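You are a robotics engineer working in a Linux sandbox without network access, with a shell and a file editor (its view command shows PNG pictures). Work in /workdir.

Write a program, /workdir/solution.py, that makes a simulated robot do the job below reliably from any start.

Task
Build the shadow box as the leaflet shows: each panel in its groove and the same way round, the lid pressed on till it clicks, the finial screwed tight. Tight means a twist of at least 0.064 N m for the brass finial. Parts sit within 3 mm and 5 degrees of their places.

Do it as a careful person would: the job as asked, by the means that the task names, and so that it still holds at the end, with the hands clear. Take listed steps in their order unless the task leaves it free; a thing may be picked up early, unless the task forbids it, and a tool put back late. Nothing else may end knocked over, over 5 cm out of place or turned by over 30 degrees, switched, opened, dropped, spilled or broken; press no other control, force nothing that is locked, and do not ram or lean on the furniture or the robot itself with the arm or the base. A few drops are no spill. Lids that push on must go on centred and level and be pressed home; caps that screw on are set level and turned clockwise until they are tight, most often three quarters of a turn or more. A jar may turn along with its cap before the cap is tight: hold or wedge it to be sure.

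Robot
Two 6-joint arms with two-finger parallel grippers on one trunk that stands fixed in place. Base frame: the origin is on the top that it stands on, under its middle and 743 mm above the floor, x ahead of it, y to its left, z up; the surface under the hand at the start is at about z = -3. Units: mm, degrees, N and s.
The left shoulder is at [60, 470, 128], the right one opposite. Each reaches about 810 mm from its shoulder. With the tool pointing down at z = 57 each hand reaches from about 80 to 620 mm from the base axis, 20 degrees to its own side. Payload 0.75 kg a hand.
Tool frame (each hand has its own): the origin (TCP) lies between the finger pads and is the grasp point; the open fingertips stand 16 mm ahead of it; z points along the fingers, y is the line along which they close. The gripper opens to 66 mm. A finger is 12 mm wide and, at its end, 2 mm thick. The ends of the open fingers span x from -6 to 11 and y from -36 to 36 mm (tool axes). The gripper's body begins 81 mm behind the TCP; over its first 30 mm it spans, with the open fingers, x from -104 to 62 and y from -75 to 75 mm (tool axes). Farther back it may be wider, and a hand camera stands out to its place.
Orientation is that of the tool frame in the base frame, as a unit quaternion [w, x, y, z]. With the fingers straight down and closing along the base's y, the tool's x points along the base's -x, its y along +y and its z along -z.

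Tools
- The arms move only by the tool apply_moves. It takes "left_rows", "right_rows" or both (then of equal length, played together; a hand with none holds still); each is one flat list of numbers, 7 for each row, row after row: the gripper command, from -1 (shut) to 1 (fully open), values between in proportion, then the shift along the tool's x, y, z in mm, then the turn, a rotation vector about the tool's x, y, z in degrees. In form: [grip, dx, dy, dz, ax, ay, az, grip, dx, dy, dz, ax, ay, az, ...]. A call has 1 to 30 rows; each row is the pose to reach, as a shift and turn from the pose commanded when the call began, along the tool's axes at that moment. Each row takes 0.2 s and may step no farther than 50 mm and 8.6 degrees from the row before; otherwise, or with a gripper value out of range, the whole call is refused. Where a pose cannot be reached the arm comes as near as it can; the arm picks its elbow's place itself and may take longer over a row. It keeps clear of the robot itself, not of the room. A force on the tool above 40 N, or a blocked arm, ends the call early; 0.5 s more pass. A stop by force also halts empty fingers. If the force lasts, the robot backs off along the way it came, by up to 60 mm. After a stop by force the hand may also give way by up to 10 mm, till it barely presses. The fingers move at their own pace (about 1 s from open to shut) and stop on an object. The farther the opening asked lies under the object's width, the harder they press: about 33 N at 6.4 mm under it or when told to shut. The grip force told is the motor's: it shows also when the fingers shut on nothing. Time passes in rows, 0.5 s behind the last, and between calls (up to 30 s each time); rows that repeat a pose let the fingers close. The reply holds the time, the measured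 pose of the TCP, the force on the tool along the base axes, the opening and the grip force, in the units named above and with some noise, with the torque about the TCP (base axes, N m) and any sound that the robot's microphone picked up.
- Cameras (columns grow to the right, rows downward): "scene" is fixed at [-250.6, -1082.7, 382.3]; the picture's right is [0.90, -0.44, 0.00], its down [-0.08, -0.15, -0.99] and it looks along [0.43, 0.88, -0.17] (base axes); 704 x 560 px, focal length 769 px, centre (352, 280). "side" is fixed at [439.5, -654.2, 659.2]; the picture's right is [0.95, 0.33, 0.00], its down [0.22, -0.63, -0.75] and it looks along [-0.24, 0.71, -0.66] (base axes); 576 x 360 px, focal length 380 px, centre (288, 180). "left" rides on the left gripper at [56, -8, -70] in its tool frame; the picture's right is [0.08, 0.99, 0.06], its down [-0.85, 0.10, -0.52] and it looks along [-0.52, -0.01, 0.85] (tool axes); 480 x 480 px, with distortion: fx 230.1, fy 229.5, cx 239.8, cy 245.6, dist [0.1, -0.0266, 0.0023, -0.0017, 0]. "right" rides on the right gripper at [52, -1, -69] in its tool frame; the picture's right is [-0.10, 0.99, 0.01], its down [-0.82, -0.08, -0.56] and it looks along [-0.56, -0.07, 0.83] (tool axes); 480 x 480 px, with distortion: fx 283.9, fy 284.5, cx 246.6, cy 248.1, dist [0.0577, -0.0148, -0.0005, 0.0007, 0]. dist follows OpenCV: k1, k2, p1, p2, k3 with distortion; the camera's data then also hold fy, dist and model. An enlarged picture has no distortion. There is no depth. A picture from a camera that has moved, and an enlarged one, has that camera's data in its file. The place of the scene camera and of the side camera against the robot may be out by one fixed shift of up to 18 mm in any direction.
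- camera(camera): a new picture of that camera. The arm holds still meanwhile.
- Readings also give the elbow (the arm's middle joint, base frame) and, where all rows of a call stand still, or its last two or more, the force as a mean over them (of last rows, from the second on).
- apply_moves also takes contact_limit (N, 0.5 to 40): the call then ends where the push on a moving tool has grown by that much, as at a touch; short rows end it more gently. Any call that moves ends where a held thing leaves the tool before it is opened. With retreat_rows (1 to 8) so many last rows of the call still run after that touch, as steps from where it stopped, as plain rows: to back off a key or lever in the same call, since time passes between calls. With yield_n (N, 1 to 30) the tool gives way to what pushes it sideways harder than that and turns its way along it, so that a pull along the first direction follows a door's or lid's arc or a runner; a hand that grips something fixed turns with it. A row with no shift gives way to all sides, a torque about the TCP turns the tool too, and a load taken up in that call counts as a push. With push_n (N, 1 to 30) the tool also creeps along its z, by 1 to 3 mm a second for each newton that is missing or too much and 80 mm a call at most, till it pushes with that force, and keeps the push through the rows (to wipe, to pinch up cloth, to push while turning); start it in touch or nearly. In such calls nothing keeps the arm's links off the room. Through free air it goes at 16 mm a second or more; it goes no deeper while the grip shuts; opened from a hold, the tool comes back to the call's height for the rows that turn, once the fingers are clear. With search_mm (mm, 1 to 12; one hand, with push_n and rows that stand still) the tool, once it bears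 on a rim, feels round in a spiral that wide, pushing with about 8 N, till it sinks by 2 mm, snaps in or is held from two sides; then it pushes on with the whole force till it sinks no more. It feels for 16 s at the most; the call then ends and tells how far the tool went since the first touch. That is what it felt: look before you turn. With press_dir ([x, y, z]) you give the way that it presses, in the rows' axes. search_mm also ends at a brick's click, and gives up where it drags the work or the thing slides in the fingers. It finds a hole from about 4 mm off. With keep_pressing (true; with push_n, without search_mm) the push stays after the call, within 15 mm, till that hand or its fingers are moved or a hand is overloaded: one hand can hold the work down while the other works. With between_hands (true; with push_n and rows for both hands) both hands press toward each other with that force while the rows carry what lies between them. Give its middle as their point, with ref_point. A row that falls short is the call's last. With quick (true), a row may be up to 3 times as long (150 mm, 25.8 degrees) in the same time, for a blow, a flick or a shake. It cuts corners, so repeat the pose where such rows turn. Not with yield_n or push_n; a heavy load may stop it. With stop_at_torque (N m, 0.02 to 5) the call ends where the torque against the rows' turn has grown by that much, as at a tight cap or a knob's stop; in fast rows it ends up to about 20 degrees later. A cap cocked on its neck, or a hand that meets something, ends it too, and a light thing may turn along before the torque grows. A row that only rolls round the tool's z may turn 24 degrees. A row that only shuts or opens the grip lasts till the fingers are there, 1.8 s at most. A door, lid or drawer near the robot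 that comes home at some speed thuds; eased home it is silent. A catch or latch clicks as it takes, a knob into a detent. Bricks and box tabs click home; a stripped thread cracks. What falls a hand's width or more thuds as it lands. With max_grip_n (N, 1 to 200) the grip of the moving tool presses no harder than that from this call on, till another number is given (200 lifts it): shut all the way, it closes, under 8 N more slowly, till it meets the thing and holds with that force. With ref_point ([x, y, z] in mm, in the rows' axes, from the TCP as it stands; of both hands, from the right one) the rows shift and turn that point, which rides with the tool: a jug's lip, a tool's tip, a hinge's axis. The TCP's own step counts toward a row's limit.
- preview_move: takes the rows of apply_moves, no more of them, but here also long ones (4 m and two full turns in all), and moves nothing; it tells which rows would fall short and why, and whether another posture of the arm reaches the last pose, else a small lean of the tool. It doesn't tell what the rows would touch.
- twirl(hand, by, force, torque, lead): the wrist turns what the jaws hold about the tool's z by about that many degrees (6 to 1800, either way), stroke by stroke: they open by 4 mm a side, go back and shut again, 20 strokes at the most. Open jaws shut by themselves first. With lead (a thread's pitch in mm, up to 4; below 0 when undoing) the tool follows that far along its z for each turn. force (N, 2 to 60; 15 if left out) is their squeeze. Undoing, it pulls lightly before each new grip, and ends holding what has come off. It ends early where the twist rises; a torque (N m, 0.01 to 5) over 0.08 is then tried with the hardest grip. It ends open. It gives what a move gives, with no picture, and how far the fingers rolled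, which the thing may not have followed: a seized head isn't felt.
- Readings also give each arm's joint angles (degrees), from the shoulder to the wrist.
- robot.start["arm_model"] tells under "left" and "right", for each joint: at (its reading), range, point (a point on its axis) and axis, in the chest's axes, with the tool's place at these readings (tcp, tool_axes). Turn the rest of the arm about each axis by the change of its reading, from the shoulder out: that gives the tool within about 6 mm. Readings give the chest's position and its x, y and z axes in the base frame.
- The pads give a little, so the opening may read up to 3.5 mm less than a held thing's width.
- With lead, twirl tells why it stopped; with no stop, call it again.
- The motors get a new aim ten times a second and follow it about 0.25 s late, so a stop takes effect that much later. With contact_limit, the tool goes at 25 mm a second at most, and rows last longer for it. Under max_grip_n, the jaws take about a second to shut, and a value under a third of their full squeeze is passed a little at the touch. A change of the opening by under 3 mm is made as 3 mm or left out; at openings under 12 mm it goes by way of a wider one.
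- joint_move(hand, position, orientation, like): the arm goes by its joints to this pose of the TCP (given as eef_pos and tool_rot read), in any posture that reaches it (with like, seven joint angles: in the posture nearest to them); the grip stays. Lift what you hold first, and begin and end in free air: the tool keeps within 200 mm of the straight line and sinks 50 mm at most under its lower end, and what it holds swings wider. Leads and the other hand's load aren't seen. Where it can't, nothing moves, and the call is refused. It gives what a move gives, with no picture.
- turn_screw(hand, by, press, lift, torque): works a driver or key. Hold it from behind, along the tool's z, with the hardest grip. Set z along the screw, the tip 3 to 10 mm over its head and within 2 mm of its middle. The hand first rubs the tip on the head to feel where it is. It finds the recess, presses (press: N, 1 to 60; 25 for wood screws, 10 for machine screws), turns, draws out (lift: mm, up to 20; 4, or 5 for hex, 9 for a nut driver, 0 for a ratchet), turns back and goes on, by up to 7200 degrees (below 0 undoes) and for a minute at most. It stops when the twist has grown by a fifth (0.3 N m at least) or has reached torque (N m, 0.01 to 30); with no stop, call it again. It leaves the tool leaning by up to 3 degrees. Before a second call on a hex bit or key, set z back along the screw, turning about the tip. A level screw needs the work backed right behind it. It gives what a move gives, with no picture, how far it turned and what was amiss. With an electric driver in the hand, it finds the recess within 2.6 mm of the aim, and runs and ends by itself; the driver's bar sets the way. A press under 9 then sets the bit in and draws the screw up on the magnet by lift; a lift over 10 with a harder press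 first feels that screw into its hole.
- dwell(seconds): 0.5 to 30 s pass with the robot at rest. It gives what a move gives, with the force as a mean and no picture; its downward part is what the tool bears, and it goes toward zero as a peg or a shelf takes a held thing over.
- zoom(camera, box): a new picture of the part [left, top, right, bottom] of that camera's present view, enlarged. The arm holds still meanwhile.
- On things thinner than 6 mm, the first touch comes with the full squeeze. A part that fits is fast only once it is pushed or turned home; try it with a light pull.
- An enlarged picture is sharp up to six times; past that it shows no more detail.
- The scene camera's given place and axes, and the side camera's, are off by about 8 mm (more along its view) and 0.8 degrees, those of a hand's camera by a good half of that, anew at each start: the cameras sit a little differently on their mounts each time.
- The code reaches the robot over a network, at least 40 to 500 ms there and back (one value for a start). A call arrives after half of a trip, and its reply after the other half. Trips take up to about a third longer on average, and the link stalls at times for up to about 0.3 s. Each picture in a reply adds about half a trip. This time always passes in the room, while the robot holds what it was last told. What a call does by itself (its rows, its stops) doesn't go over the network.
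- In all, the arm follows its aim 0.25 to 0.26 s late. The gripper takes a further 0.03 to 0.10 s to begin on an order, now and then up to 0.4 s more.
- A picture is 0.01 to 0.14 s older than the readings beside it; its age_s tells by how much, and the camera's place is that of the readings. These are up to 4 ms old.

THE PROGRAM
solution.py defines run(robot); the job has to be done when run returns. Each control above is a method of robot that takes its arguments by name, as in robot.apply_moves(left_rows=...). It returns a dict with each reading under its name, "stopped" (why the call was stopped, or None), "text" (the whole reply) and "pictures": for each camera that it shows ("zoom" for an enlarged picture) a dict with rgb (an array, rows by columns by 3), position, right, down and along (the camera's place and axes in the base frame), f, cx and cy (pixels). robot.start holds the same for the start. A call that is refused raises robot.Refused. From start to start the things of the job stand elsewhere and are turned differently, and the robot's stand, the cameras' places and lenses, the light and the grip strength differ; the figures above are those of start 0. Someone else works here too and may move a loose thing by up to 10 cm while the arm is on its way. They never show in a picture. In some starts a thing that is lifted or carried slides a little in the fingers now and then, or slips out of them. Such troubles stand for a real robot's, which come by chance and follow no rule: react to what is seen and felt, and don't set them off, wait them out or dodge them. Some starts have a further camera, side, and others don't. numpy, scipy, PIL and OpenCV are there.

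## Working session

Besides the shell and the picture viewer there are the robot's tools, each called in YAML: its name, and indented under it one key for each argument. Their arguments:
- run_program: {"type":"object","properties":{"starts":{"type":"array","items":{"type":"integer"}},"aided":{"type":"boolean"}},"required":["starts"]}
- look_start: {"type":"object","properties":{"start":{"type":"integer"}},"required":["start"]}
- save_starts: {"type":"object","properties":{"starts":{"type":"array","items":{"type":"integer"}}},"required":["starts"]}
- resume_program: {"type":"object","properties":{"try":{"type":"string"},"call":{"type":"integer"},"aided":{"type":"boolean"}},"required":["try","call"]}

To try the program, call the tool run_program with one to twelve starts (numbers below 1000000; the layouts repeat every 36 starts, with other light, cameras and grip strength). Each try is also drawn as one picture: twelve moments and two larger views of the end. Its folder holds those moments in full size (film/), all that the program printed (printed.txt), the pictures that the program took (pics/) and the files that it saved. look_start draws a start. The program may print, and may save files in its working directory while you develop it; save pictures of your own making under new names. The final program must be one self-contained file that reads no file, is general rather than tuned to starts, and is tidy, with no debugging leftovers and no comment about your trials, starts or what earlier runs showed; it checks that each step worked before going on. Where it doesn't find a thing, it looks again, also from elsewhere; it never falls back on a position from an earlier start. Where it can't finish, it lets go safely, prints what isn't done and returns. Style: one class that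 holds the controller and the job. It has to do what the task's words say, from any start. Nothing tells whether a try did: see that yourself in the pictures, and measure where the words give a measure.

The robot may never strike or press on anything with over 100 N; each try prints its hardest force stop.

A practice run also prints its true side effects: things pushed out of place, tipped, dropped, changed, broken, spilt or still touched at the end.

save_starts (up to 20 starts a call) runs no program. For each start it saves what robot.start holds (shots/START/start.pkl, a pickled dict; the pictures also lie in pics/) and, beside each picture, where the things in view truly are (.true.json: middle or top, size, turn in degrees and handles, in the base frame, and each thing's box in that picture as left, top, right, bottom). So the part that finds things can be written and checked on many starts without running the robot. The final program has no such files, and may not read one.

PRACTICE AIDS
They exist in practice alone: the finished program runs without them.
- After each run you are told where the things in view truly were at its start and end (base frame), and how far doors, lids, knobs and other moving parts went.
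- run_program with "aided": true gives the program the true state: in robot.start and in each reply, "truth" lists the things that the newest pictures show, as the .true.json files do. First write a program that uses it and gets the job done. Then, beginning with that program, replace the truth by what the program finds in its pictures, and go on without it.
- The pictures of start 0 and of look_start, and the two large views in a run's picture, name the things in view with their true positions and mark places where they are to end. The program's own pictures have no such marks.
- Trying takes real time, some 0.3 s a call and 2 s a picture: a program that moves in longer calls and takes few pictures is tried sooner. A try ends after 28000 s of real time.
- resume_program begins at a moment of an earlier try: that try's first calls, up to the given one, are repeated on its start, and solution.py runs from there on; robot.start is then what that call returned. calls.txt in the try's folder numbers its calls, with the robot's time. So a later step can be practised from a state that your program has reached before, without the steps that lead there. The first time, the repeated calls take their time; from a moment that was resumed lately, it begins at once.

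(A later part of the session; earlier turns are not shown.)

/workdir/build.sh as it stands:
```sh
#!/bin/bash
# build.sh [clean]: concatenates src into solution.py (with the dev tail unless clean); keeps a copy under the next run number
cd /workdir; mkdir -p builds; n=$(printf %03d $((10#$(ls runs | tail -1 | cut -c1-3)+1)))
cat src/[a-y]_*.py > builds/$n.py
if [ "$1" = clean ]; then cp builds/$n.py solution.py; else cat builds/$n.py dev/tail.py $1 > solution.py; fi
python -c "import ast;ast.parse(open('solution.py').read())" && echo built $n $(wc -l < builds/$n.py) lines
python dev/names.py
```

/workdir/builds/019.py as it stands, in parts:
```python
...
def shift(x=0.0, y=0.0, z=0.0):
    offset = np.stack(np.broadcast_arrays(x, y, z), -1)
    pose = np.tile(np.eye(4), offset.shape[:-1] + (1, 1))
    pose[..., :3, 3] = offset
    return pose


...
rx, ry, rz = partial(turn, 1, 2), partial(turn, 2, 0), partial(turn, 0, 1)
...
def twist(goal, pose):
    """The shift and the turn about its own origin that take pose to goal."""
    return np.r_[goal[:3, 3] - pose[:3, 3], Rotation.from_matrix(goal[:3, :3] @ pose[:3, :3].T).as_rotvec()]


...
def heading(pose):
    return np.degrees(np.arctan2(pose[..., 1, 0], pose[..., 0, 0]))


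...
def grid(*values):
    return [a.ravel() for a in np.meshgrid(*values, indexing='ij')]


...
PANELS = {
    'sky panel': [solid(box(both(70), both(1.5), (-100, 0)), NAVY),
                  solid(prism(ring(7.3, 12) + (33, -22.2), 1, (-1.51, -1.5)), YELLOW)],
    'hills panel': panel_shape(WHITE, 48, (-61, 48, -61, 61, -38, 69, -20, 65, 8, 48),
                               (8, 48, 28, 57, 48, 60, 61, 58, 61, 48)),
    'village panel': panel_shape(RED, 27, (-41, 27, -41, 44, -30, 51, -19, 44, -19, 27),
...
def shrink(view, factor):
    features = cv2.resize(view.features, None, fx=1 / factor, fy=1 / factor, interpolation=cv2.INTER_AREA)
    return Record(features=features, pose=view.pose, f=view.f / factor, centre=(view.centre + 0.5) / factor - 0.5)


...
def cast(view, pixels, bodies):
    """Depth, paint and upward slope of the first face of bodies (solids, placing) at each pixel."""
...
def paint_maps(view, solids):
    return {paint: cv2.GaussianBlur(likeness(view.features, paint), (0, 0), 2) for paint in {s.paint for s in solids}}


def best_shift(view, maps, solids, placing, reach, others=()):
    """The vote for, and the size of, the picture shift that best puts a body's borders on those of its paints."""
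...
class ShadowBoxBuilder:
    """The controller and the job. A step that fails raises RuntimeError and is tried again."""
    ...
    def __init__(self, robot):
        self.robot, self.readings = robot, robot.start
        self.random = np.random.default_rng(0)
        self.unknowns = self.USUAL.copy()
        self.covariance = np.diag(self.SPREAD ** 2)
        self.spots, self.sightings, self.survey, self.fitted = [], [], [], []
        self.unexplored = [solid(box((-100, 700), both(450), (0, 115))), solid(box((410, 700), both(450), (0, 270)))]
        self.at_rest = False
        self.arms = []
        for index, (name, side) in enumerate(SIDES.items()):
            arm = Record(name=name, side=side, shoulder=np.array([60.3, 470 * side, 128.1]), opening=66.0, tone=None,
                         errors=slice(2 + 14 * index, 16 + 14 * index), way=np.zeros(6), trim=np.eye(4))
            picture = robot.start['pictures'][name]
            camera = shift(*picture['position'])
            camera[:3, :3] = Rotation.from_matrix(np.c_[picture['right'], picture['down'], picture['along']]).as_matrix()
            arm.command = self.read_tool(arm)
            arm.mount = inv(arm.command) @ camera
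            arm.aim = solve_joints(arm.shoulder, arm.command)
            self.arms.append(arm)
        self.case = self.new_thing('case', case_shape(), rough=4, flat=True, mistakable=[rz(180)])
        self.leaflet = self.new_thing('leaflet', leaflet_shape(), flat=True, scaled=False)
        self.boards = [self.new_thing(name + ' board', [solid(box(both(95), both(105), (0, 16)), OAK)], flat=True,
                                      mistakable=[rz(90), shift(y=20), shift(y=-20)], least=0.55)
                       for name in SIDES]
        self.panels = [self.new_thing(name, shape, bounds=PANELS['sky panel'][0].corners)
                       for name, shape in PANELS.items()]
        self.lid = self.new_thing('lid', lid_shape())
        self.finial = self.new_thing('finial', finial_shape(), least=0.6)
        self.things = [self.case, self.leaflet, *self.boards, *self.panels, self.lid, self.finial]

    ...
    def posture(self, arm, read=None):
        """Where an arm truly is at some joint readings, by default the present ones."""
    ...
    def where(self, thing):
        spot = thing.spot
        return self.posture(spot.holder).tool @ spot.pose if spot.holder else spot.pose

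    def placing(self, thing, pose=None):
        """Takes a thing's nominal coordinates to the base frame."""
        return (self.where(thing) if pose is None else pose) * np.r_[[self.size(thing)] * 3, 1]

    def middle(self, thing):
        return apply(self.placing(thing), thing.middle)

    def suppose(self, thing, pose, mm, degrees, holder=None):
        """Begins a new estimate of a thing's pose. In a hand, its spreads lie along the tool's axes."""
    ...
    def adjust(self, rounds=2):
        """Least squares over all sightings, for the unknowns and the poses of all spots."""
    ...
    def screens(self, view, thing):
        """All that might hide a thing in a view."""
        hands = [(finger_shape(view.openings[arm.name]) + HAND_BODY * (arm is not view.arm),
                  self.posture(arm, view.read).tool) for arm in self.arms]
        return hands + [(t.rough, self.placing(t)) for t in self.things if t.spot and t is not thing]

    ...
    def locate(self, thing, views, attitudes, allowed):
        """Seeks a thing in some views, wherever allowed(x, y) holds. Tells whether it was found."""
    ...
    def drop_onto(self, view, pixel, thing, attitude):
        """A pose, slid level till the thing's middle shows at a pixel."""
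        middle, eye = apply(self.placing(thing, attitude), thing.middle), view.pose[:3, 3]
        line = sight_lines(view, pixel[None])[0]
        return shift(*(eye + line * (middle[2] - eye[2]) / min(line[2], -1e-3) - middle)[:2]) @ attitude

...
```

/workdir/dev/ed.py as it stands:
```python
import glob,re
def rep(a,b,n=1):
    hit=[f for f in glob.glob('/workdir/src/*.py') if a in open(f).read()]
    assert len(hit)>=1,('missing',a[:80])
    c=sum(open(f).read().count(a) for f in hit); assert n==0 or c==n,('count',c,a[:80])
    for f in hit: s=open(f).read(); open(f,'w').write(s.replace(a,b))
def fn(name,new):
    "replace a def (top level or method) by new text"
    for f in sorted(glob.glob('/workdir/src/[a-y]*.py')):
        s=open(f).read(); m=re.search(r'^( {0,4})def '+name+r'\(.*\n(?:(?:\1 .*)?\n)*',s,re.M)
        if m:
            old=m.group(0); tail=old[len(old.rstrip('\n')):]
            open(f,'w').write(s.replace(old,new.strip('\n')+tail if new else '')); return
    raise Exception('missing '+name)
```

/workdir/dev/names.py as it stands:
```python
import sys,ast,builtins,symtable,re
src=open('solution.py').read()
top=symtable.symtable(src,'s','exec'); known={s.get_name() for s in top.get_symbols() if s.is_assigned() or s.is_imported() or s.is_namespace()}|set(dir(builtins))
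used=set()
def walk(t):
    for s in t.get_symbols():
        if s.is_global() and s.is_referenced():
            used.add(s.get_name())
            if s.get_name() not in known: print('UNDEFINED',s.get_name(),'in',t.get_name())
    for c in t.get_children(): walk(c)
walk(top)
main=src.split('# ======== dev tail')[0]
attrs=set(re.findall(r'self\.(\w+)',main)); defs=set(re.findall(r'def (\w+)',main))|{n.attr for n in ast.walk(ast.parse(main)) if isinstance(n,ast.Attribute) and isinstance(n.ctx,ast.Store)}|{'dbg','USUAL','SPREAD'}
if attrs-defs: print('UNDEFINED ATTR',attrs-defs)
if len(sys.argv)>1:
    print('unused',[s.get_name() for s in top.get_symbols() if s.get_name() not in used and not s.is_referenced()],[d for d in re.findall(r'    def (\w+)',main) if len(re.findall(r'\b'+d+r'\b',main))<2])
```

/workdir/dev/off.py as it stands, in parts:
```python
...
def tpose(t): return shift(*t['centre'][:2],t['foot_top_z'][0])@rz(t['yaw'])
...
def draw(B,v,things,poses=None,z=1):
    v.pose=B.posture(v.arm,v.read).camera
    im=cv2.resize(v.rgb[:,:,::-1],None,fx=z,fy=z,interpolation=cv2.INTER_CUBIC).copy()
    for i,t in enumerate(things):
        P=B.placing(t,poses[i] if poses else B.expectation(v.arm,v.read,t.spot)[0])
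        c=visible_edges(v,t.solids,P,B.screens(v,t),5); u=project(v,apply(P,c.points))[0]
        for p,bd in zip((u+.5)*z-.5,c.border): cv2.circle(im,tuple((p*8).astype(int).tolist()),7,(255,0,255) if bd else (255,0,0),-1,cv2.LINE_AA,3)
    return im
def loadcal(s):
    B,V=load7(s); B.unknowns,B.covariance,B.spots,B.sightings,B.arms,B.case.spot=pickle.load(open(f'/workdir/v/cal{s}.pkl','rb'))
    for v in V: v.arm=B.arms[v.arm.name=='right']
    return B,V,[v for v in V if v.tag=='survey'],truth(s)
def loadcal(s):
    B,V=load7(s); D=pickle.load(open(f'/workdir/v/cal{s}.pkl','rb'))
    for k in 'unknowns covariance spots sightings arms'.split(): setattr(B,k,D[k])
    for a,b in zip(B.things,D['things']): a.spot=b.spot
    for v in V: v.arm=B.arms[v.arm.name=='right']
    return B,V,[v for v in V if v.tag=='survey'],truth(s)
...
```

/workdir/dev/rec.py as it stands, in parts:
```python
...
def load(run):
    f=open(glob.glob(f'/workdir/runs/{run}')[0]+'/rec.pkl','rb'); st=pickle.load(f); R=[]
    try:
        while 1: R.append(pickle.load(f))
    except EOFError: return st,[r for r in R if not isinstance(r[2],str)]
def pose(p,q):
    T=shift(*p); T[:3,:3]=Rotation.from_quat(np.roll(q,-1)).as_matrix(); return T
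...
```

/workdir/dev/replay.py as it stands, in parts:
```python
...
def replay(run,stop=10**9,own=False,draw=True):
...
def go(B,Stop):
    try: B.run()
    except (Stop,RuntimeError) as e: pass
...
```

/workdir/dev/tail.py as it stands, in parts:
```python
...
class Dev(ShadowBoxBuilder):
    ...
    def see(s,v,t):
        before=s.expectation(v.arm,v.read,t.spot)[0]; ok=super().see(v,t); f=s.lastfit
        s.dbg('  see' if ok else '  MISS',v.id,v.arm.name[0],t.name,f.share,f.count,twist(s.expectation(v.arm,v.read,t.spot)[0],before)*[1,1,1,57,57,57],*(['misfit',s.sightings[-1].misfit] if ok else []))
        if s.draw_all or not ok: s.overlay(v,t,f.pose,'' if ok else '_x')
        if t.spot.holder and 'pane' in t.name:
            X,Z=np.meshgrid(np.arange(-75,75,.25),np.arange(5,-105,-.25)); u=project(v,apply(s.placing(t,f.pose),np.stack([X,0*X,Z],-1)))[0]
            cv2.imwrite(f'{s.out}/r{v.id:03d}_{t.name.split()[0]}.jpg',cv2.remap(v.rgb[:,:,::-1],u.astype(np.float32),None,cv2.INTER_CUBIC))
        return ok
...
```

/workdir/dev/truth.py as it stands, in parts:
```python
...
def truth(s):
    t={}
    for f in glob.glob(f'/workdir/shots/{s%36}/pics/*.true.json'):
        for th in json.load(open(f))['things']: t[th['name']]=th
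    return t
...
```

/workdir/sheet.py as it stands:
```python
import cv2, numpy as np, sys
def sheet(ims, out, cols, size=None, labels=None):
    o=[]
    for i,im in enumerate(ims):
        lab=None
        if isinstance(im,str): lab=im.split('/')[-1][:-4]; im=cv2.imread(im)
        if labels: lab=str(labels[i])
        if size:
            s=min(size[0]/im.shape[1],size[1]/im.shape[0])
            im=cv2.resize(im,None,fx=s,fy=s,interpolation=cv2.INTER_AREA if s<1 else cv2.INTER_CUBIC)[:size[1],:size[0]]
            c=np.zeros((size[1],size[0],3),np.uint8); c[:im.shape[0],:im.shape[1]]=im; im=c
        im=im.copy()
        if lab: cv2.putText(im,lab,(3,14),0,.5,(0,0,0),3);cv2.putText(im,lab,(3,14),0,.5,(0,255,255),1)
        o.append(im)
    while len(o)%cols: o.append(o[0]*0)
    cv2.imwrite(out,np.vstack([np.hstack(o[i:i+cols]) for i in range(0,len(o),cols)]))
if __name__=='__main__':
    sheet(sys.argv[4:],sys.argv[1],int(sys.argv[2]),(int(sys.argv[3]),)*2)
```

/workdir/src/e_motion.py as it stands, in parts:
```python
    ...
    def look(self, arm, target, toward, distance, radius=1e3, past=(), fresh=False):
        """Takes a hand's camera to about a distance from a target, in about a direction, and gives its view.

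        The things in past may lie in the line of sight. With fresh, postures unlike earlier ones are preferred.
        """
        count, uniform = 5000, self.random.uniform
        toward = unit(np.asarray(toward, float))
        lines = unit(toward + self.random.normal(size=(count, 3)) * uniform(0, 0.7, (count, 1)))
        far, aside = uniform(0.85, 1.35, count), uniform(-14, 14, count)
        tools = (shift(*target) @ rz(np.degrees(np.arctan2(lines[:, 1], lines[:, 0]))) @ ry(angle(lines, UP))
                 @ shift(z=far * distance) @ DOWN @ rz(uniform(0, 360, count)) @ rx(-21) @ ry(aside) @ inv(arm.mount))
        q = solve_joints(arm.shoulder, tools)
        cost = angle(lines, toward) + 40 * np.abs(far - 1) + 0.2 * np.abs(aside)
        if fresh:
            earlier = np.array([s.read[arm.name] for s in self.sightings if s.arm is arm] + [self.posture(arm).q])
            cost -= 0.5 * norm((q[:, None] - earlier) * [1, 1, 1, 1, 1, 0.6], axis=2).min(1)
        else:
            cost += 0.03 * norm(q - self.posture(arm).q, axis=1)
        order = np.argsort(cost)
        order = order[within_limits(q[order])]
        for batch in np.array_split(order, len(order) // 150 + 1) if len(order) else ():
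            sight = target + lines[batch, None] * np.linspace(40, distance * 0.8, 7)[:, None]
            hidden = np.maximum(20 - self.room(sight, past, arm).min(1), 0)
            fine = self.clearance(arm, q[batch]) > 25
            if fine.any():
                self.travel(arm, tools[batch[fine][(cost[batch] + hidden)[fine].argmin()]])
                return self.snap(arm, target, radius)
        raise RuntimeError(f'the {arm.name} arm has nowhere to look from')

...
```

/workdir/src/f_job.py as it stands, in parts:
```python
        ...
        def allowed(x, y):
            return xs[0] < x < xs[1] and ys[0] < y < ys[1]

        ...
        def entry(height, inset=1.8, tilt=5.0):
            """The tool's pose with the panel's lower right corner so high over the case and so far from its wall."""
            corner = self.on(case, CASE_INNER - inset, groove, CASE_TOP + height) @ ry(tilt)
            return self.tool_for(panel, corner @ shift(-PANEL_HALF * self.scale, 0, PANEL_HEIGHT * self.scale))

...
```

```bash
cd /workdir && ./lg 019 fit_panel 60 'approach|> pick|let_go|see |deep|grip'
```

```text
== 019_start111
[182] > fit_panel sky panel
[200] facing 116.23 135.65
[208] hover [-2.6 -1.5 1.2 -0.2] [2 1 -0.4 0.1] [2.3 0.6 -0.7 0.1] [0.8 -0.6 -0.9 0.1]
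[209] in [-74.2 -0.1 8 73.2 0.6 -4.7]
[210] down [-74.2 -0.3 -7.7 73.2 -0.1 -20.4]
[212] seen [-74.2 -0.5 -7.7 73.2 -0.4 -20.3]
[217] end [-74.4 -0.5 -85.6 73.5 -0.7 -85.3]
[222] seat [-74.4 0.1 -107.2 73.5 -0.4 -107.1]
[222] > fit_panel hills panel
[239] facing 84.74 156.07
[246] hover [0.6 -0.3 -1.4 0.3] [0.9 -1 -0.9 -0.] [-0.3 -0.3 -0.9 -0.1]
[247] in [-75.2 -0.8 11.7 72 -0.9 -1.7]
[248] down [-74.1 0.3 -6.9 73.2 -0.6 -19.4]
[250] seen [-74.1 0.3 -6.9 73.2 -0.5 -19.5]
[255] end [-74.7 -1.1 -90.8 73.1 -1.1 -91.1]
[260] seat [-74.3 -0.5 -105 73.5 -0.3 -105.4]
[260] > fit_panel village panel
[278] facing 98.80 159.64
[278] MISS 278 r village panel 0.67 444 [0 0 0 0 0 0.]
[278] FAIL fit_panel the village panel and the case were not both seen
[278] END
== 019_start24
[122] > fit_panel sky panel
[138] facing 96.02 110.89
[144] hover [-1.3 -0.6 -1.6 -0.1] [-0.4 0.3 -0.8 -0.]
[145] in [-67.1 0.1 7.4 64.8 -0.2 -3.8]
[146] down [-66.2 -0.8 -6 65.8 -0.5 -16.7]
[148] seen [-66.4 -0.7 -6.2 65.6 -0.6 -17.]
[153] end [-65.4 0 -76.5 67 -0.4 -75.9]
[159] seat [-66.9 -0.4 -95.7 65.4 -0.5 -95.8]
[159] > fit_panel hills panel
[176] facing 53.44 82.69
[180] hover [0 -0.8 -1.2 0.]
[181] in [-67.8 0.4 6.8 64.1 0.5 -5.1]
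[182] down [-66.8 -0.3 -7 65.1 -0.3 -18.6]
[184] seen [-67 -0.4 -7.1 65 -0.2 -18.7]
[189] end [-65.7 -1 -79.2 66.8 -0.5 -78.7]
[194] seat [-66.4 -0.7 -95.5 66 -0.8 -95.4]
[194] > fit_panel village panel
[211] facing 107.95 189.88
[216] hover [0.6 0.6 -1.1 0.1]
[217] in [-66.3 -0.5 6.5 65.7 -0.8 -4.7]
[218] down [-66.1 0.6 -7.8 66 0.7 -18.3]
[220] seen [-66.5 0.4 -8.3 65.5 0.4 -19.]
[225] end [-65.8 -0.2 -78.8 66.7 -0.2 -78.5]
[231] seat [-66.3 -0.1 -95.5 66.2 -0.2 -95.4]
[231] > fit_panel forest panel
[248] facing 84.62 105.37
[248] MISS 248 r forest panel 0.64 311 [0 0 0 0 0 0.]
[248] FAIL fit_panel the forest panel and the case were not both seen
[248] END
```

```bash
cd /workdir && grep -n "leaflet\|> " runs/019_start111/log.txt | head -24 | cut -c1-100; python sheet.py v/a.jpg 3 420 runs/019_start111/o278_village_x.jpg runs/019_start24/o248_forest_x.jpg runs/019_start111/r239_hills.jpg runs/019_start24/r176_hills.jpg runs/019_start24/r211_village.jpg runs/019_start24/r248_forest.jpg
```

```text
1:[0 t0] > take_stock cpu 0 scale 1.0000
2:[33 t47] > find case cpu 0 scale 1.0000
11:[33 t47] > find leaflet cpu 11 scale 1.0401
12:[40 t70]   MISS 36 r leaflet 0.67 126 [0. 0. 0. 0. 0. 0.]
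13:[57 t104]   MISS 54 r leaflet 0.65 67 [0. 0. 0. 0. 0. 0.]
14:[84 t149]   see 81 l leaflet 0.94 19 [-0. -0. -0.  0.  0. -0.] misfit 0.00
15:[84 t149]   MISS 84 l leaflet 0.50 42 [0. 0. 0. 0. 0. 0.]
28:[133 t263] > find lid cpu 16 scale 1.0551
37:[133 t263] > find left board cpu 20 scale 1.0555
46:[133 t263] > find right board cpu 25 scale 1.0549
55:[133 t263] > find_panels cpu 33 scale 1.0557
56:[139 t290] > find left board cpu 33 scale 1.0557
59:[146 t304] > find right board cpu 36 scale 1.0563
74:[146 t304] > find finial cpu 46 scale 1.0568
77:[160 t341] > place_case cpu 55 scale 1.0568
78:[162 t353] > pick left case cpu 56 scale 1.0568
83:[177 t380] > let_go left cpu 56 scale 1.0567
85:[182 t389] > fit_panel sky panel cpu 56 scale 1.0568
86:[182 t389] > pick right sky panel cpu 56 scale 1.0568
104:[217 t456] > let_go right cpu 57 scale 1.0562
108:[222 t465] > fit_panel hills panel cpu 58 scale 1.0562
109:[222 t465] > pick right hills panel cpu 58 scale 1.0562
127:[255 t530] > let_go right cpu 59 scale 1.0559
131:[260 t537] > fit_panel village panel cpu 60 scale 1.0559
```

View /workdir/v/a.jpg

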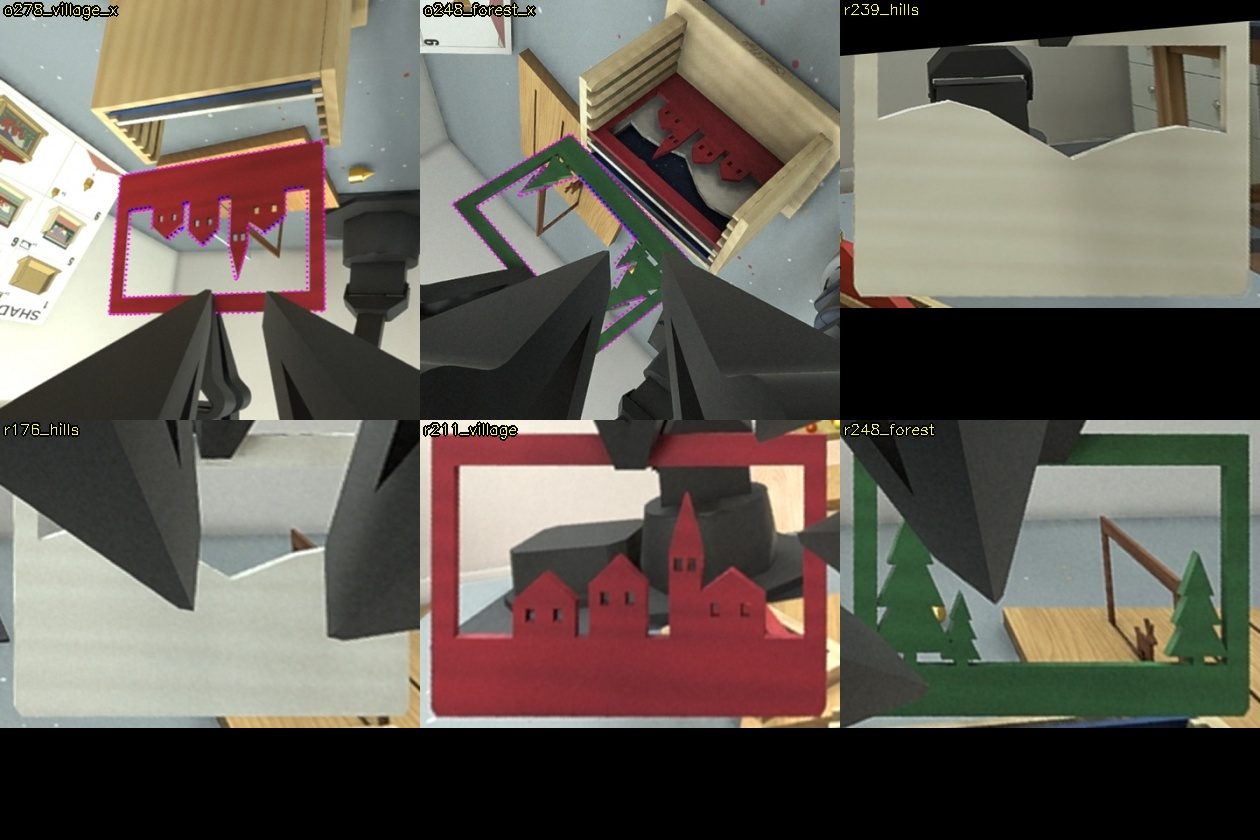

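```bash
cd /workdir && export OMP_NUM_THREADS=1 && cat > dev/snapstate.py <<'E'
"snapstate.py RUN method thingname [nth]: pickles state + args at that call to v/state.pkl"
from replay import *
B,G,Stop=replay(sys.argv[1],draw=False,own=bool(os.environ.get('OWN'))); name=sys.argv[2]; orig=getattr(B,name); n=[int(sys.argv[4]) if len(sys.argv)>4 else 1]
def L(*a,**k):
    if any(getattr(x,'name','')==sys.argv[3] for x in a):
        n[0]-=1
        if not n[0]:
            pickle.dump(({k:v for k,v in B.__dict__.items() if k not in('robot','log','lastfit',name)},a,B.robot.start),open('/workdir/v/state.pkl','wb')); print('saved'); raise Stop
    return orig(*a,**k)
setattr(B,name,L); go(B,Stop)
E
cat >> dev/off.py <<'E'
def loadstate(f='/workdir/v/state.pkl'):
    D,a,st=pickle.load(open(f,'rb')); B=ShadowBoxBuilder(Record(start=st)); B.__dict__.update(D); return B,a
E
python dev/snapstate.py 019_start111 locate leaflet; cat > dev/t4.py <<'E'
from off import *
B,(th,V,att,al)=loadstate(); q=B.truth['shadow box leaflet']; print(q)
F=B.fit
def fit(v,t,turned=np.eye(4),tries=8):
    f=F(v,t,turned,tries); print(v.id,t.spot.pose[:2,3],heading(t.spot.pose).round(),'->',f.pose[:2,3],heading(f.pose).round(),round(f.share,2),f.count); return f
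B.fit=fit; B.locate(th,V,att,al); print('true'); ims=[]
for v in V:
    B.suppose(th,tpose(q)@shift(y=-96),8,2); f=fit(v,th); ims.append(draw(B,v,[th],[f.pose]))
sheet(ims,'v/a.jpg',4,(310,310))
E
python dev/t4.py
```

```text
Traceback (most recent call last):
  File "/workdir/dev/snapstate.py", line 10, in <module>
    setattr(B,name,L); go(B,Stop)
                       ~~^^^^^^^^
  File "/workdir/dev/replay.py", line 31, in go
    try: B.run()
         ~~~~~^^
  File "/workdir/v/solr.py", line 1252, in run
    self.take_stock()
    ~~~~~~~~~~~~~~~^^
  File "/workdir/v/solr.py", line 1319, in g
    try: return f(s,*a,**k)
                ~^^^^^^^^^^
  File "/workdir/v/solr.py", line 991, in take_stock
    self.find(self.leaflet, self.survey)
    ~~~~~~~~~^^^^^^^^^^^^^^^^^^^^^^^^^^^
  File "/workdir/v/solr.py", line 1319, in g
    try: return f(s,*a,**k)
                ~^^^^^^^^^^
  File "/workdir/v/solr.py", line 1033, in find
    if views and found_in(views):
                 ~~~~~~~~^^^^^^^
  File "/workdir/v/solr.py", line 1023, in found_in
    return self.locate(thing, pictures, attitudes, allowed)
           ~~~~~~~~~~~^^^^^^^^^^^^^^^^^^^^^^^^^^^^^^^^^^^^^
  File "/workdir/dev/snapstate.py", line 8, in L
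    pickle.dump(({k:v for k,v in B.__dict__.items() if k not in('robot','log','lastfit',name)},a,B.robot.start),open('/workdir/v/state.pkl','wb')); print('saved'); raise Stop
    ~~~~~~~~~~~^^^^^^^^^^^^^^^^^^^^^^^^^^^^^^^^^^^^^^^^^^^^^^^^^^^^^^^^^^^^^^^^^^^^^^^^^^^^^^^^^^^^^^^^^^^^^^^^^^^^^^^^^^^^^^^^^^^^^^^^^^^^^^^^^^^
AttributeError: Can't get local object 'ShadowBoxBuilder.find.<locals>.allowed'
Traceback (most recent call last):
  File "/workdir/dev/t4.py", line 2, in <module>
    B,(th,V,att,al)=loadstate(); q=B.truth['shadow box leaflet']; print(q)
                    ~~~~~~~~~^^
  File "/workdir/dev/off.py", line 58, in loadstate
    D,a,st=pickle.load(open(f,'rb')); B=ShadowBoxBuilder(Record(start=st)); B.__dict__.update(D); return B,a
           ~~~~~~~~~~~^^^^^^^^^^^^^^
EOFError: Ran out of input
```

View /workdir/v/a.jpg

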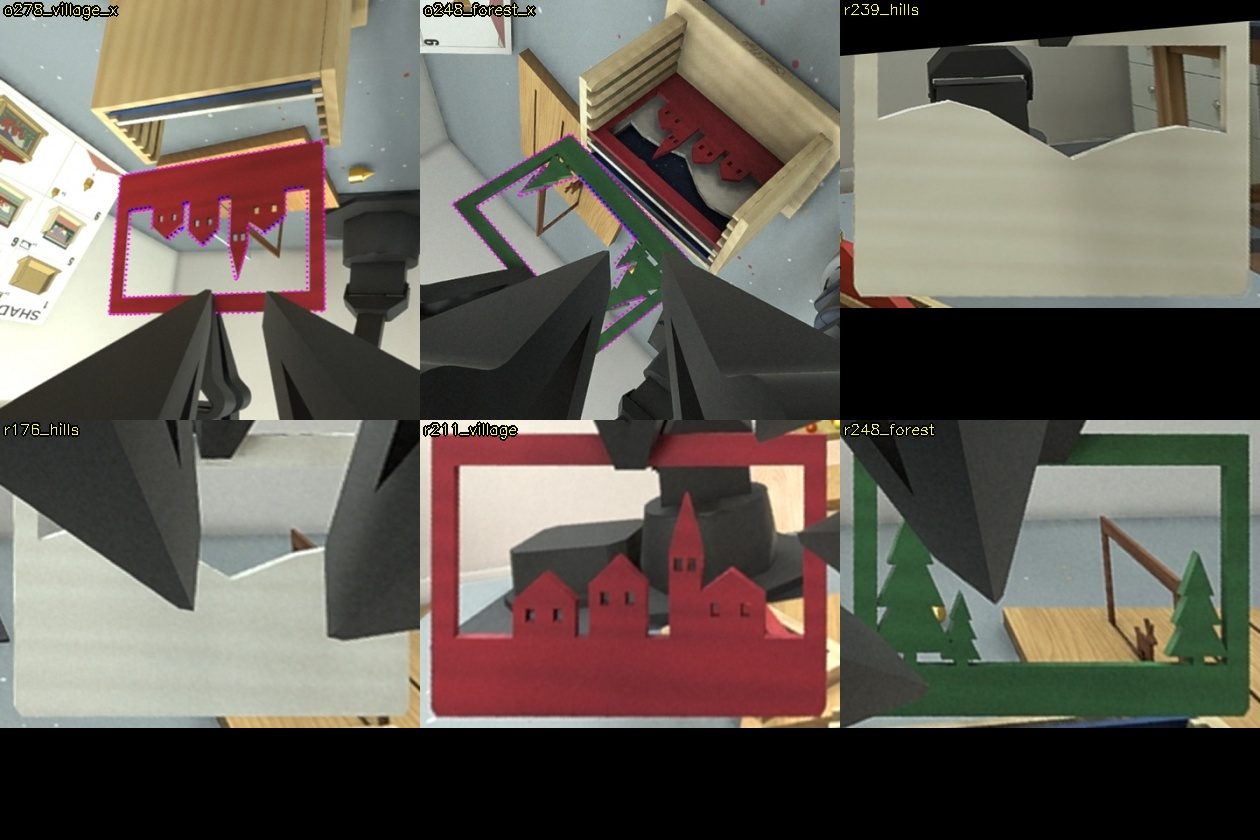

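```bash
cd /workdir && export OMP_NUM_THREADS=1 && sed -i "s/name)},a,B/name)},[None if callable(x) else x for x in a],B/" dev/snapstate.py && sed -i 's/B.locate(th,V,att,al)/B.locate(th,V,att,lambda x,y:260<x<620 and abs(y)<280)/' dev/t4.py && python dev/snapstate.py 019_start111 locate leaflet && python dev/t4.py 2>&1 | tail -30
```

```text
saved
{'name': 'shadow box leaflet', 'centre': [521.0, 50.0, 129.0], 'size': [420.0, 193.0, 265.0], 'yaw': -86.0, 'tilt': 0, 'foot_top_z': [-4.0, 261.0]}
29 [ 292.77 -100.85] -82.0 -> [ 302.21 -112.68] -86.0 0.36 73
16 [236.22  23.45] -90.0 -> [246.88  22.37] -91.0 0.27 83
29 [396.78  28.42] -74.0 -> [414.68  42.68] -80.0 0.38 110
16 [338.14 201.51] -114.0 -> [353.8  199.57] -112.0 0.13 154
13 [294.05  49.57] -114.0 -> [298.91  28.81] -114.0 0.22 141
26 [348.85 -95.87] -106.0 -> [347.41 -88.97] -103.0 0.19 185
13 [246.05 216.64] -98.0 -> [246.24 206.4 ] -99.0 0.35 127
32 [ 295.71 -202.15] -90.0 -> [ 311.5  -194.64] -91.0 0.23 208
true
10 [425.23  43.3 ] -86.0 -> [425.19  44.52] -86.0 0.76 112
13 [425.23  43.3 ] -86.0 -> [424.78  44.48] -86.0 0.83 130
16 [425.23  43.3 ] -86.0 -> [425.21  47.87] -86.0 0.82 113
19 [425.23  43.3 ] -86.0 -> [427.07  44.42] -86.0 0.86 125
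23 [425.23  43.3 ] -86.0 -> [424.93  50.63] -85.0 0.82 95
26 [425.23  43.3 ] -86.0 -> [424.73  50.21] -85.0 0.64 153
29 [425.23  43.3 ] -86.0 -> [425.37  48.32] -86.0 0.81 119
32 [425.23  43.3 ] -86.0 -> [427.46  50.54] -85.0 0.61 202
```

```bash
cd /workdir && export OMP_NUM_THREADS=1 && python - <<'E'
import sys; sys.path.insert(0,'dev')
from ed import *
fn('locate','''
    def candidates(self, thing, views, attitudes, allowed):
        """Poses at which a thing's colours show in some views, the likeliest first."""
        voted, mapped = [], []
        for view in views:
            view.pose = self.posture(view.arm, view.read).camera
            coarse = shrink(view, max(1, round(view.f * thing.radius / view.pose[2, 3] / 70)))
            maps = paint_maps(coarse, thing.rough)
            mapped.append((coarse, maps))
            pixels = np.c_[tuple(grid(*[np.arange(16, len(coarse.features), 32)] * 2))]
            pixels = pixels[ndimage.maximum_filter(maps[thing.rough[0].paint], 32)[tuple(pixels.T[::-1])] > 0.5]
            for attitude, pixel in itertools.product(shift(z=self.table) @ attitudes, pixels):
                pose = self.drop_onto(coarse, pixel, thing, attitude)
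                if allowed(*pose[:2, 3]):
                    vote, step = best_shift(coarse, maps, thing.rough, self.placing(thing, pose), 20)
                    voted.append((vote, self.drop_onto(coarse, pixel + step, thing, attitude)))
        poses, lever = [], np.repeat([1, thing.radius], 3)
        for _, pose in sorted(voted, key=lambda entry: -entry[0]):
            if len(poses) < 60 and all(norm(twist(pose, old) * lever) > 4 + 0.1 * thing.radius for old in poses):
                poses.append(pose)
        votes = [[best_shift(*entry, thing.rough, self.placing(thing, pose), 6)[0] for entry in mapped] for pose in poses]
        return [(poses[i], views[np.argmax(votes[i])]) for i in np.argsort([-sum(row) for row in votes])]

    def locate(self, thing, views, attitudes, allowed):
        """Seeks a thing in some views, wherever allowed(x, y) holds. Tells whether it was found."""
        scored = []
        for pose, view in self.candidates(thing, views, attitudes, allowed)[:int(6 + 400 / thing.radius)]:
            self.suppose(thing, pose, 4 + 0.07 * thing.radius, (5, 5, 6 + 150 / thing.radius))
            fit = self.fit(view, thing, tries=4)
            self.suppose(thing, fit.pose, 3, 2)
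            if fit.share > 0.45 and all(norm(twist(fit.pose, old) * np.repeat([1, 50], 3)) > 3 for _, old in scored):
                scored += [(sum(self.fit(v, thing, change, 3).support for v in views), fit.pose @ change)
                           for change in (np.eye(4), *thing.mistakable)]
        support, pose = max(scored + [(0, None)], key=lambda entry: entry[0])
        if support > 40 + 0.4 * thing.radius:
            self.suppose(thing, pose, 3, 3)
            best, *others = sorted(views, key=lambda v: -self.fit(v, thing, tries=2).support)
            if self.see(best, thing):
                thing.spot.spread[:2] *= 10
                self.adjust()
                for view in others:
                    self.see(view, thing)
                return True
        thing.spot = None
        return False
''')
rep("flat=True, scaled=False)","flat=True, scaled=False, least=0.55)")
E
cat > dev/t4.py <<'E'
from off import *
def cases():
    B,(th,V,att,al)=loadstate(); yield B,V,B.truth
    for s in range(108,120):
        B,V,S,t=loadcal(s); yield B,[v for v in V if v.tag.startswith('survey')],t
for B,V,t in cases():
    q=t['shadow box leaflet']; th=B.leaflet; t0=time.time(); th.spot=None
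    ok=B.locate(th,V,rz(np.arange(-114, -65, 8)),lambda x,y:260<x<620 and abs(y)<280)
    print(len(V),ok,*((B.middle(th)-q['centre'],(heading(B.where(th))-q['yaw']).round(),np.array([B.fit(v,th,tries=1).support for v in V]).round()) if ok else ()),int(time.time()-t0))
print(np.percentile([[*truth(s)['shadow box leaflet']['centre'][:2],truth(s)['shadow box leaflet']['yaw']] for s in range(36) if 'shadow box leaflet' in truth(s)],[0,100],axis=0))
E
python dev/t4.py
```

```text
8 True [3.22 4.39 2.88] 0.0 [51. 70. 60. 71. 48. 51. 61. 64.] 1
18 True [4.43 0.99 0.73] 0.0 [ 95.   0.   0.  82.   0.  96.  52.   0.  88.  56.  34.   0.  94. 112.   0.  55. 112.   0.] 2
18 True [ 2.96  0.15 -0.54] 0.0 [ 59.   0.   0.  78.   0.  57.  47.   0. 107.  63. 116.   0.  96. 149.   0.  62. 106.   0.] 3
18 True [ 0.57 -2.49  2.15] -0.0 [154.   0. 139.  92.   0. 102. 125.   0. 191.  84.   0.   0.  80.  46.   0.  88. 146.   0.] 2
18 True [4.63 4.94 3.45] 0.0 [ 92.   0. 100.  81.   0. 141.  34.   0.  69.  25.   0.   0.  17.  18.   0.  35.  62.   0.] 2
18 True [-1.72  0.35  3.29] 0.0 [ 85.   0.   0.  97.   0. 116.  65.   0. 105.  77.   0.   0.  83. 128.   0.  88. 158.   0.] 2
18 False 0
18 True [2.11 3.35 1.82] 0.0 [120.   0. 110.  96.   0. 147.  61.   0. 120.  81.   0.   0. 106. 101.   0.  78. 145.   0.] 2
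18 True [ 2.68 -3.82  2.41] -0.0 [111.   0. 122.  77.   0.  89. 100.   0. 157.  73.  11.   0.  91.  83.   0. 117. 199.   0.] 2
18 True [10.63  1.73  0.25] 0.0 [ 60.   0.   0.  40.   0.   0. 100.   0. 117.  95. 119.   0.  59.  92.   0.  92.  89.   0.] 2
18 False 1
18 True [-1.37 -4.78 -1.12] -1.0 [100.   0.  34. 105.   0. 144.  61.   0.  99.  73.   0.   0. 116. 137.   0.  86. 147.   0.] 2
18 True [ 4.26  0.83 -2.48] -0.0 [103.   0.  48.  84.   0. 129.  68.   0. 136. 115.  54.   0. 129. 222.   0.  94. 195.   0.] 2
[[ 403. -167. -106.]
 [ 610.  167.  -78.]]
```

```bash
cd /workdir && export OMP_NUM_THREADS=1 && python - <<'E'
import sys; sys.path.insert(0,'dev')
from ed import *
rep("flat=True, scaled=False, least=0.55)\n","flat=True, scaled=False, least=0.55)\n        self.leaflet.middle *= 0.3  # its lower part is what the cameras mostly see\n")
rep("bounds=PANELS['sky panel'][0].corners)","bounds=PANELS['sky panel'][0].corners, least=0.5)")
rep("""            cost += 0.03 * norm(q - self.posture(arm).q, axis=1)
""","""            cost += 0.03 * norm(q - self.posture(arm).q, axis=1) + 12 * (tools @ arm.mount)[:, 2, 1]
""")
s=open('dev/tail.py').read()
s=s.replace("""        if t.spot.holder and 'pane'""","""        if f.share>.5:
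            u=np.random.default_rng(1).integers(0,480,(3000,2)); d,p,_=cast(v,u*1.,[(t.solids,s.placing(t,f.pose))]); k=(p>=0)&(d<cast(v,u*1.,s.screens(v,t))[0])
            pickle.dump((t.name,v.id,f.share,p[k][:40],v.features[u[k,1],u[k,0]][:40]),open(s.out+'/col.pkl','ab'))
        if t.spot.holder and 'pane'""")
open('dev/tail.py','w').write(s)
E
python dev/t4.py | cut -c1-40; ./build.sh
```

```text
8 True [3.22 4.39 2.88] 0.0 [51. 70. 60.
18 True [-63.13   1.74 -92.  ] 0.0 [ 95.
18 True [-62.67  15.97 -93.32] 0.0 [ 59.
18 True [-66.58   4.96 -90.6 ] -0.0 [154
18 True [-62.72  -0.44 -89.29] 0.0 [ 92.
18 True [-69.29   1.47 -89.44] 0.0 [ 85.
18 True [-64.61   5.84 -92.18] -0.0 [ 63
18 True [-65.41   0.75 -90.92] 0.0 [120.
18 True [-64.69   0.12 -90.38] -0.0 [111
18 True [-55.54  15.44 -92.48] 0.0 [ 60.
18 True [-68.55   2.53 -90.37] -1.0 [47.
18 True [-68.07 -15.83 -93.83] -1.0 [100
18 True [-63.25   4.42 -95.19] -0.0 [103
[[ 403. -167. -106.]
 [ 610.  167.  -78.]]
built 020 1269 lines
```

run_program:
  starts: [24,111]
  aided: true

```text
start 24: the program ran to its end; ended at 308 s after 120 calls; force stops 0; side effects: none; picture: runs/020_start24/film.png
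truly, at the start (base frame, mm): grooved case middle [276.0, -17.0, 52.0], turned -87.0 degrees; sky panel middle [326.0, -300.0, 49.0], turned 80.0 degrees; hills panel middle [399.0, 212.0, 49.0], turned -102.0 degrees; village panel middle [289.0, -294.0, 49.0], turned 81.0 degrees; forest panel middle [445.0, 203.0, 49.0], turned 78.0 degrees; stag panel middle [352.0, 222.0, 49.0], turned -102.0 degrees; clear pane middle [251.0, -287.0, 49.0], turned -100.0 degrees; gabled lid middle [152.0, -272.0, 38.0], turned -131.0 degrees; brass finial middle [242.0, 340.0, 7.0], turned -10.0 degrees; slotted board middle [375.0, 217.0, 5.0], turned -102.0 degrees; shadow box leaflet middle [525.0, -96.0, 130.0], turned -104.0 degrees; panel board middle [246.0, -287.0, 5.0], turned -100.0 degrees
truly, at the end (base frame, mm): grooved case middle [215.0, 0.0, 52.0], turned -26.0 degrees; sky panel middle [326.0, -300.0, 49.0], turned 80.0 degrees; hills panel middle [399.0, 212.0, 49.0], turned -102.0 degrees; village panel middle [289.0, -294.0, 49.0], turned 81.0 degrees; forest panel middle [445.0, 203.0, 49.0], turned 78.0 degrees; stag panel middle [352.0, 222.0, 49.0], turned -102.0 degrees; clear pane middle [251.0, -287.0, 49.0], turned -100.0 degrees; gabled lid middle [152.0, -272.0, 38.0], turned -131.0 degrees; brass finial middle [242.0, 340.0, 7.0], turned -10.0 degrees; slotted board middle [375.0, 217.0, 5.0], turned -102.0 degrees; panel board middle [246.0, -287.0, 5.0], turned -100.0 degrees; shadow box leaflet middle [525.0, -96.0, 130.0], turned -104.0 degrees
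ERR stopped: stopped in row 11 (right hand): the held thing left the tool; the commanded pose is now the measured one

start 111: the program ran to its end; ended at 659 s after 309 calls; force stops 0; side effects: shadow stag is still touched; picture: runs/020_start111/film.png
truly, at the start (base frame, mm): grooved case middle [299.0, 51.0, 57.0], turned -28.0 degrees; sky panel middle [393.0, -177.0, 53.0], turned 97.0 degrees; hills panel middle [309.0, -188.0, 53.0], turned 97.0 degrees; village panel middle [332.0, 306.0, 53.0], turned 98.0 degrees; forest panel middle [351.0, -182.0, 53.0], turned 97.0 degrees; stag panel middle [227.0, 291.0, 53.0], turned 98.0 degrees; clear pane middle [279.0, 298.0, 53.0], turned 98.0 degrees; gabled lid middle [239.0, -291.0, 37.0], turned -58.0 degrees; brass finial middle [93.0, 286.0, 7.0], turned -171.0 degrees; shadow box leaflet middle [521.0, 50.0, 129.0], turned -86.0 degrees; panel board middle [304.0, -188.0, 5.0], turned -83.0 degrees; slotted board middle [253.0, 294.0, 5.0], turned -82.0 degrees
truly, at the end (base frame, mm): grooved case middle [184.0, -3.0, 57.0], turned 179.0 degrees; sky panel middle [183.0, -32.0, 63.0], turned 180.0 degrees; hills panel middle [184.0, -21.0, 63.0], turned 180.0 degrees; village panel middle [183.0, -9.0, 63.0], turned 179.0 degrees; forest panel middle [183.0, 3.0, 63.0], turned 179.0 degrees; stag panel middle [181.0, 15.0, 196.0], turned 179.0 degrees; clear pane middle [279.0, 299.0, 53.0], turned 99.0 degrees; gabled lid middle [239.0, -291.0, 37.0], turned -58.0 degrees; brass finial middle [93.0, 286.0, 7.0], turned -171.0 degrees; panel board middle [304.0, -188.0, 5.0], turned -83.0 degrees; shadow box leaflet middle [521.0, 50.0, 129.0], turned -86.0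 degrees; slotted board middle [253.0, 295.0, 5.0], turned -81.0 degrees
ERR the stag panel and the case were not both seen
```

```bash
cd /workdir && ./lg 020 fit_panel 60 'approach|> pick|let_go|see |deep|grip| in |down|end'
```

```text
== 020_start111
[124] > fit_panel sky panel
[143] facing 119.08 132.82
[149] hover [0.4 -1.2 -1.3 0.] [0.2 0.6 0.4 0.]
[153] seen [-74.3 -0.5 -6.3 72.9 -0.5 -19.2]
[164] seat [-74.2 -0.5 -106 73.6 -0.4 -105.9]
[164] > fit_panel hills panel
[181] facing 89.54 156.27
[190] hover [1.1 0.1 2.5 0.1] [0.1 0.9 -3.1 -0.] [1 -0.3 -2.8 -0.] [-0.1 -1 0.4 -0.1]
[194] seen [-74.1 0.3 -5.5 73.1 0.5 -19.]
[205] seat [-75.4 0.1 -106.9 72.3 0.5 -107.2]
[205] > fit_panel village panel
[224] facing 83.63 155.85
[230] hover [0.2 0.6 -1.3 -0.]
[234] seen [-74.4 1.4 -7.2 72.8 0.1 -20.7]
[244] seat [-74.1 -0.2 -106.8 73.7 0.1 -106.6]
[244] > fit_panel forest panel
[262] facing 127.02 144.02
[270] hover [2.3 0.2 -0.2 0.2] [1.5 0.8 -1.7 0.1] [-1.3 -0.1 -0.2 -0.2] [-0.5 -0.3 -0.9 -0.1]
[274] seen [-74.2 0.1 -6.2 73 -0.4 -18.9]
[285] seat [-74.1 -0.8 -105.3 73.7 -0.7 -105.6]
[285] > fit_panel stag panel
[304] facing 86.79 94.33
[309] MISS 309 r stag panel 0.47 394 [0 0 0 0 0 0.]
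[309] FAIL fit_panel the stag panel and the case were not both seen
[309] END
== 020_start24
```

```bash
cd /workdir && export OMP_NUM_THREADS=1 && ./lg 020_start24 place_case; python dev/rec.py 020_start24 118 120; tail -4 runs/020_start24/calls.txt; ls runs/020_start111/r*stag* ; python - <<'E'
import cv2,numpy as np,glob
from sheet import sheet
def g(f):
    im=cv2.imread(f)
    for x in range(-60,61,20): cv2.line(im,((x+75)*4,425),((x+75)*4,440),(0,255,255)); cv2.putText(im,str(x),((x+75)*4+2,436),0,.35,(0,255,255))
    for z in range(0,101,20):
        for x in range(-60,61,20): cv2.circle(im,((x+75)*4,(105-z)*4),1,(255,0,255),-1)
    return im
R='runs/020_start111/'
sheet([g(R+'r304_stag.jpg'),g(R+'r262_forest.jpg'),cv2.imread(R+'o309_stag_x.jpg'),g(R+'r181_hills.jpg')],'v/a.jpg',2,(600,440))
E
```

```text
== 020_start24
[106] > place_case
[108] > pick right case
[112] see 112 r case 0.86 294 [-0.2 0.4 0 0 0 0.1] m 3.13
[117] approach [0.6 -0.5 -2.6 0.2] [0.2 -0.2 1 0.2] [0.4 0.2 2.9 0.2] [0.8 0.5 3.8 0.1]
[118] grip 3.30
[120] TEXT ['stopped in row 11 (right hand): the held thing left the tool; the commanded pose is now the measured one']
[120] FAIL place_case stopped: stopped in row 11 (right hand): the held thing left the tool; the commanded pose is now the measured one
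[120] END
118 r 3 dc [-0.  0.  0.  0.  0. -0.] c-q [ 0.18 -0.72  0.01  0.02 -0.18  0.41] F [-0.6 -1.   0.3]
119 r 7 dc [ 0.   -1.49 -5.42  0.    5.41 -0.04] c-q [ 0.09 -2.19 -1.45  0.09  0.28 -0.  ] F [-1.1 -0.3 -3.4]
120 r 12 dc [ 15.13  -3.78   6.76   0.38  -2.34 -72.42] c-q [ 0.96 -2.29  0.48  0.03 -0.65 -3.94] F [-1.6 -3.7 -0.2]
117 299.6 s apply_moves
118 301.5 s apply_moves
119 303.8 s apply_moves
120 307.3 s apply_moves
runs/020_start111/r304_stag.jpg
runs/020_start111/r309_stag.jpg
```

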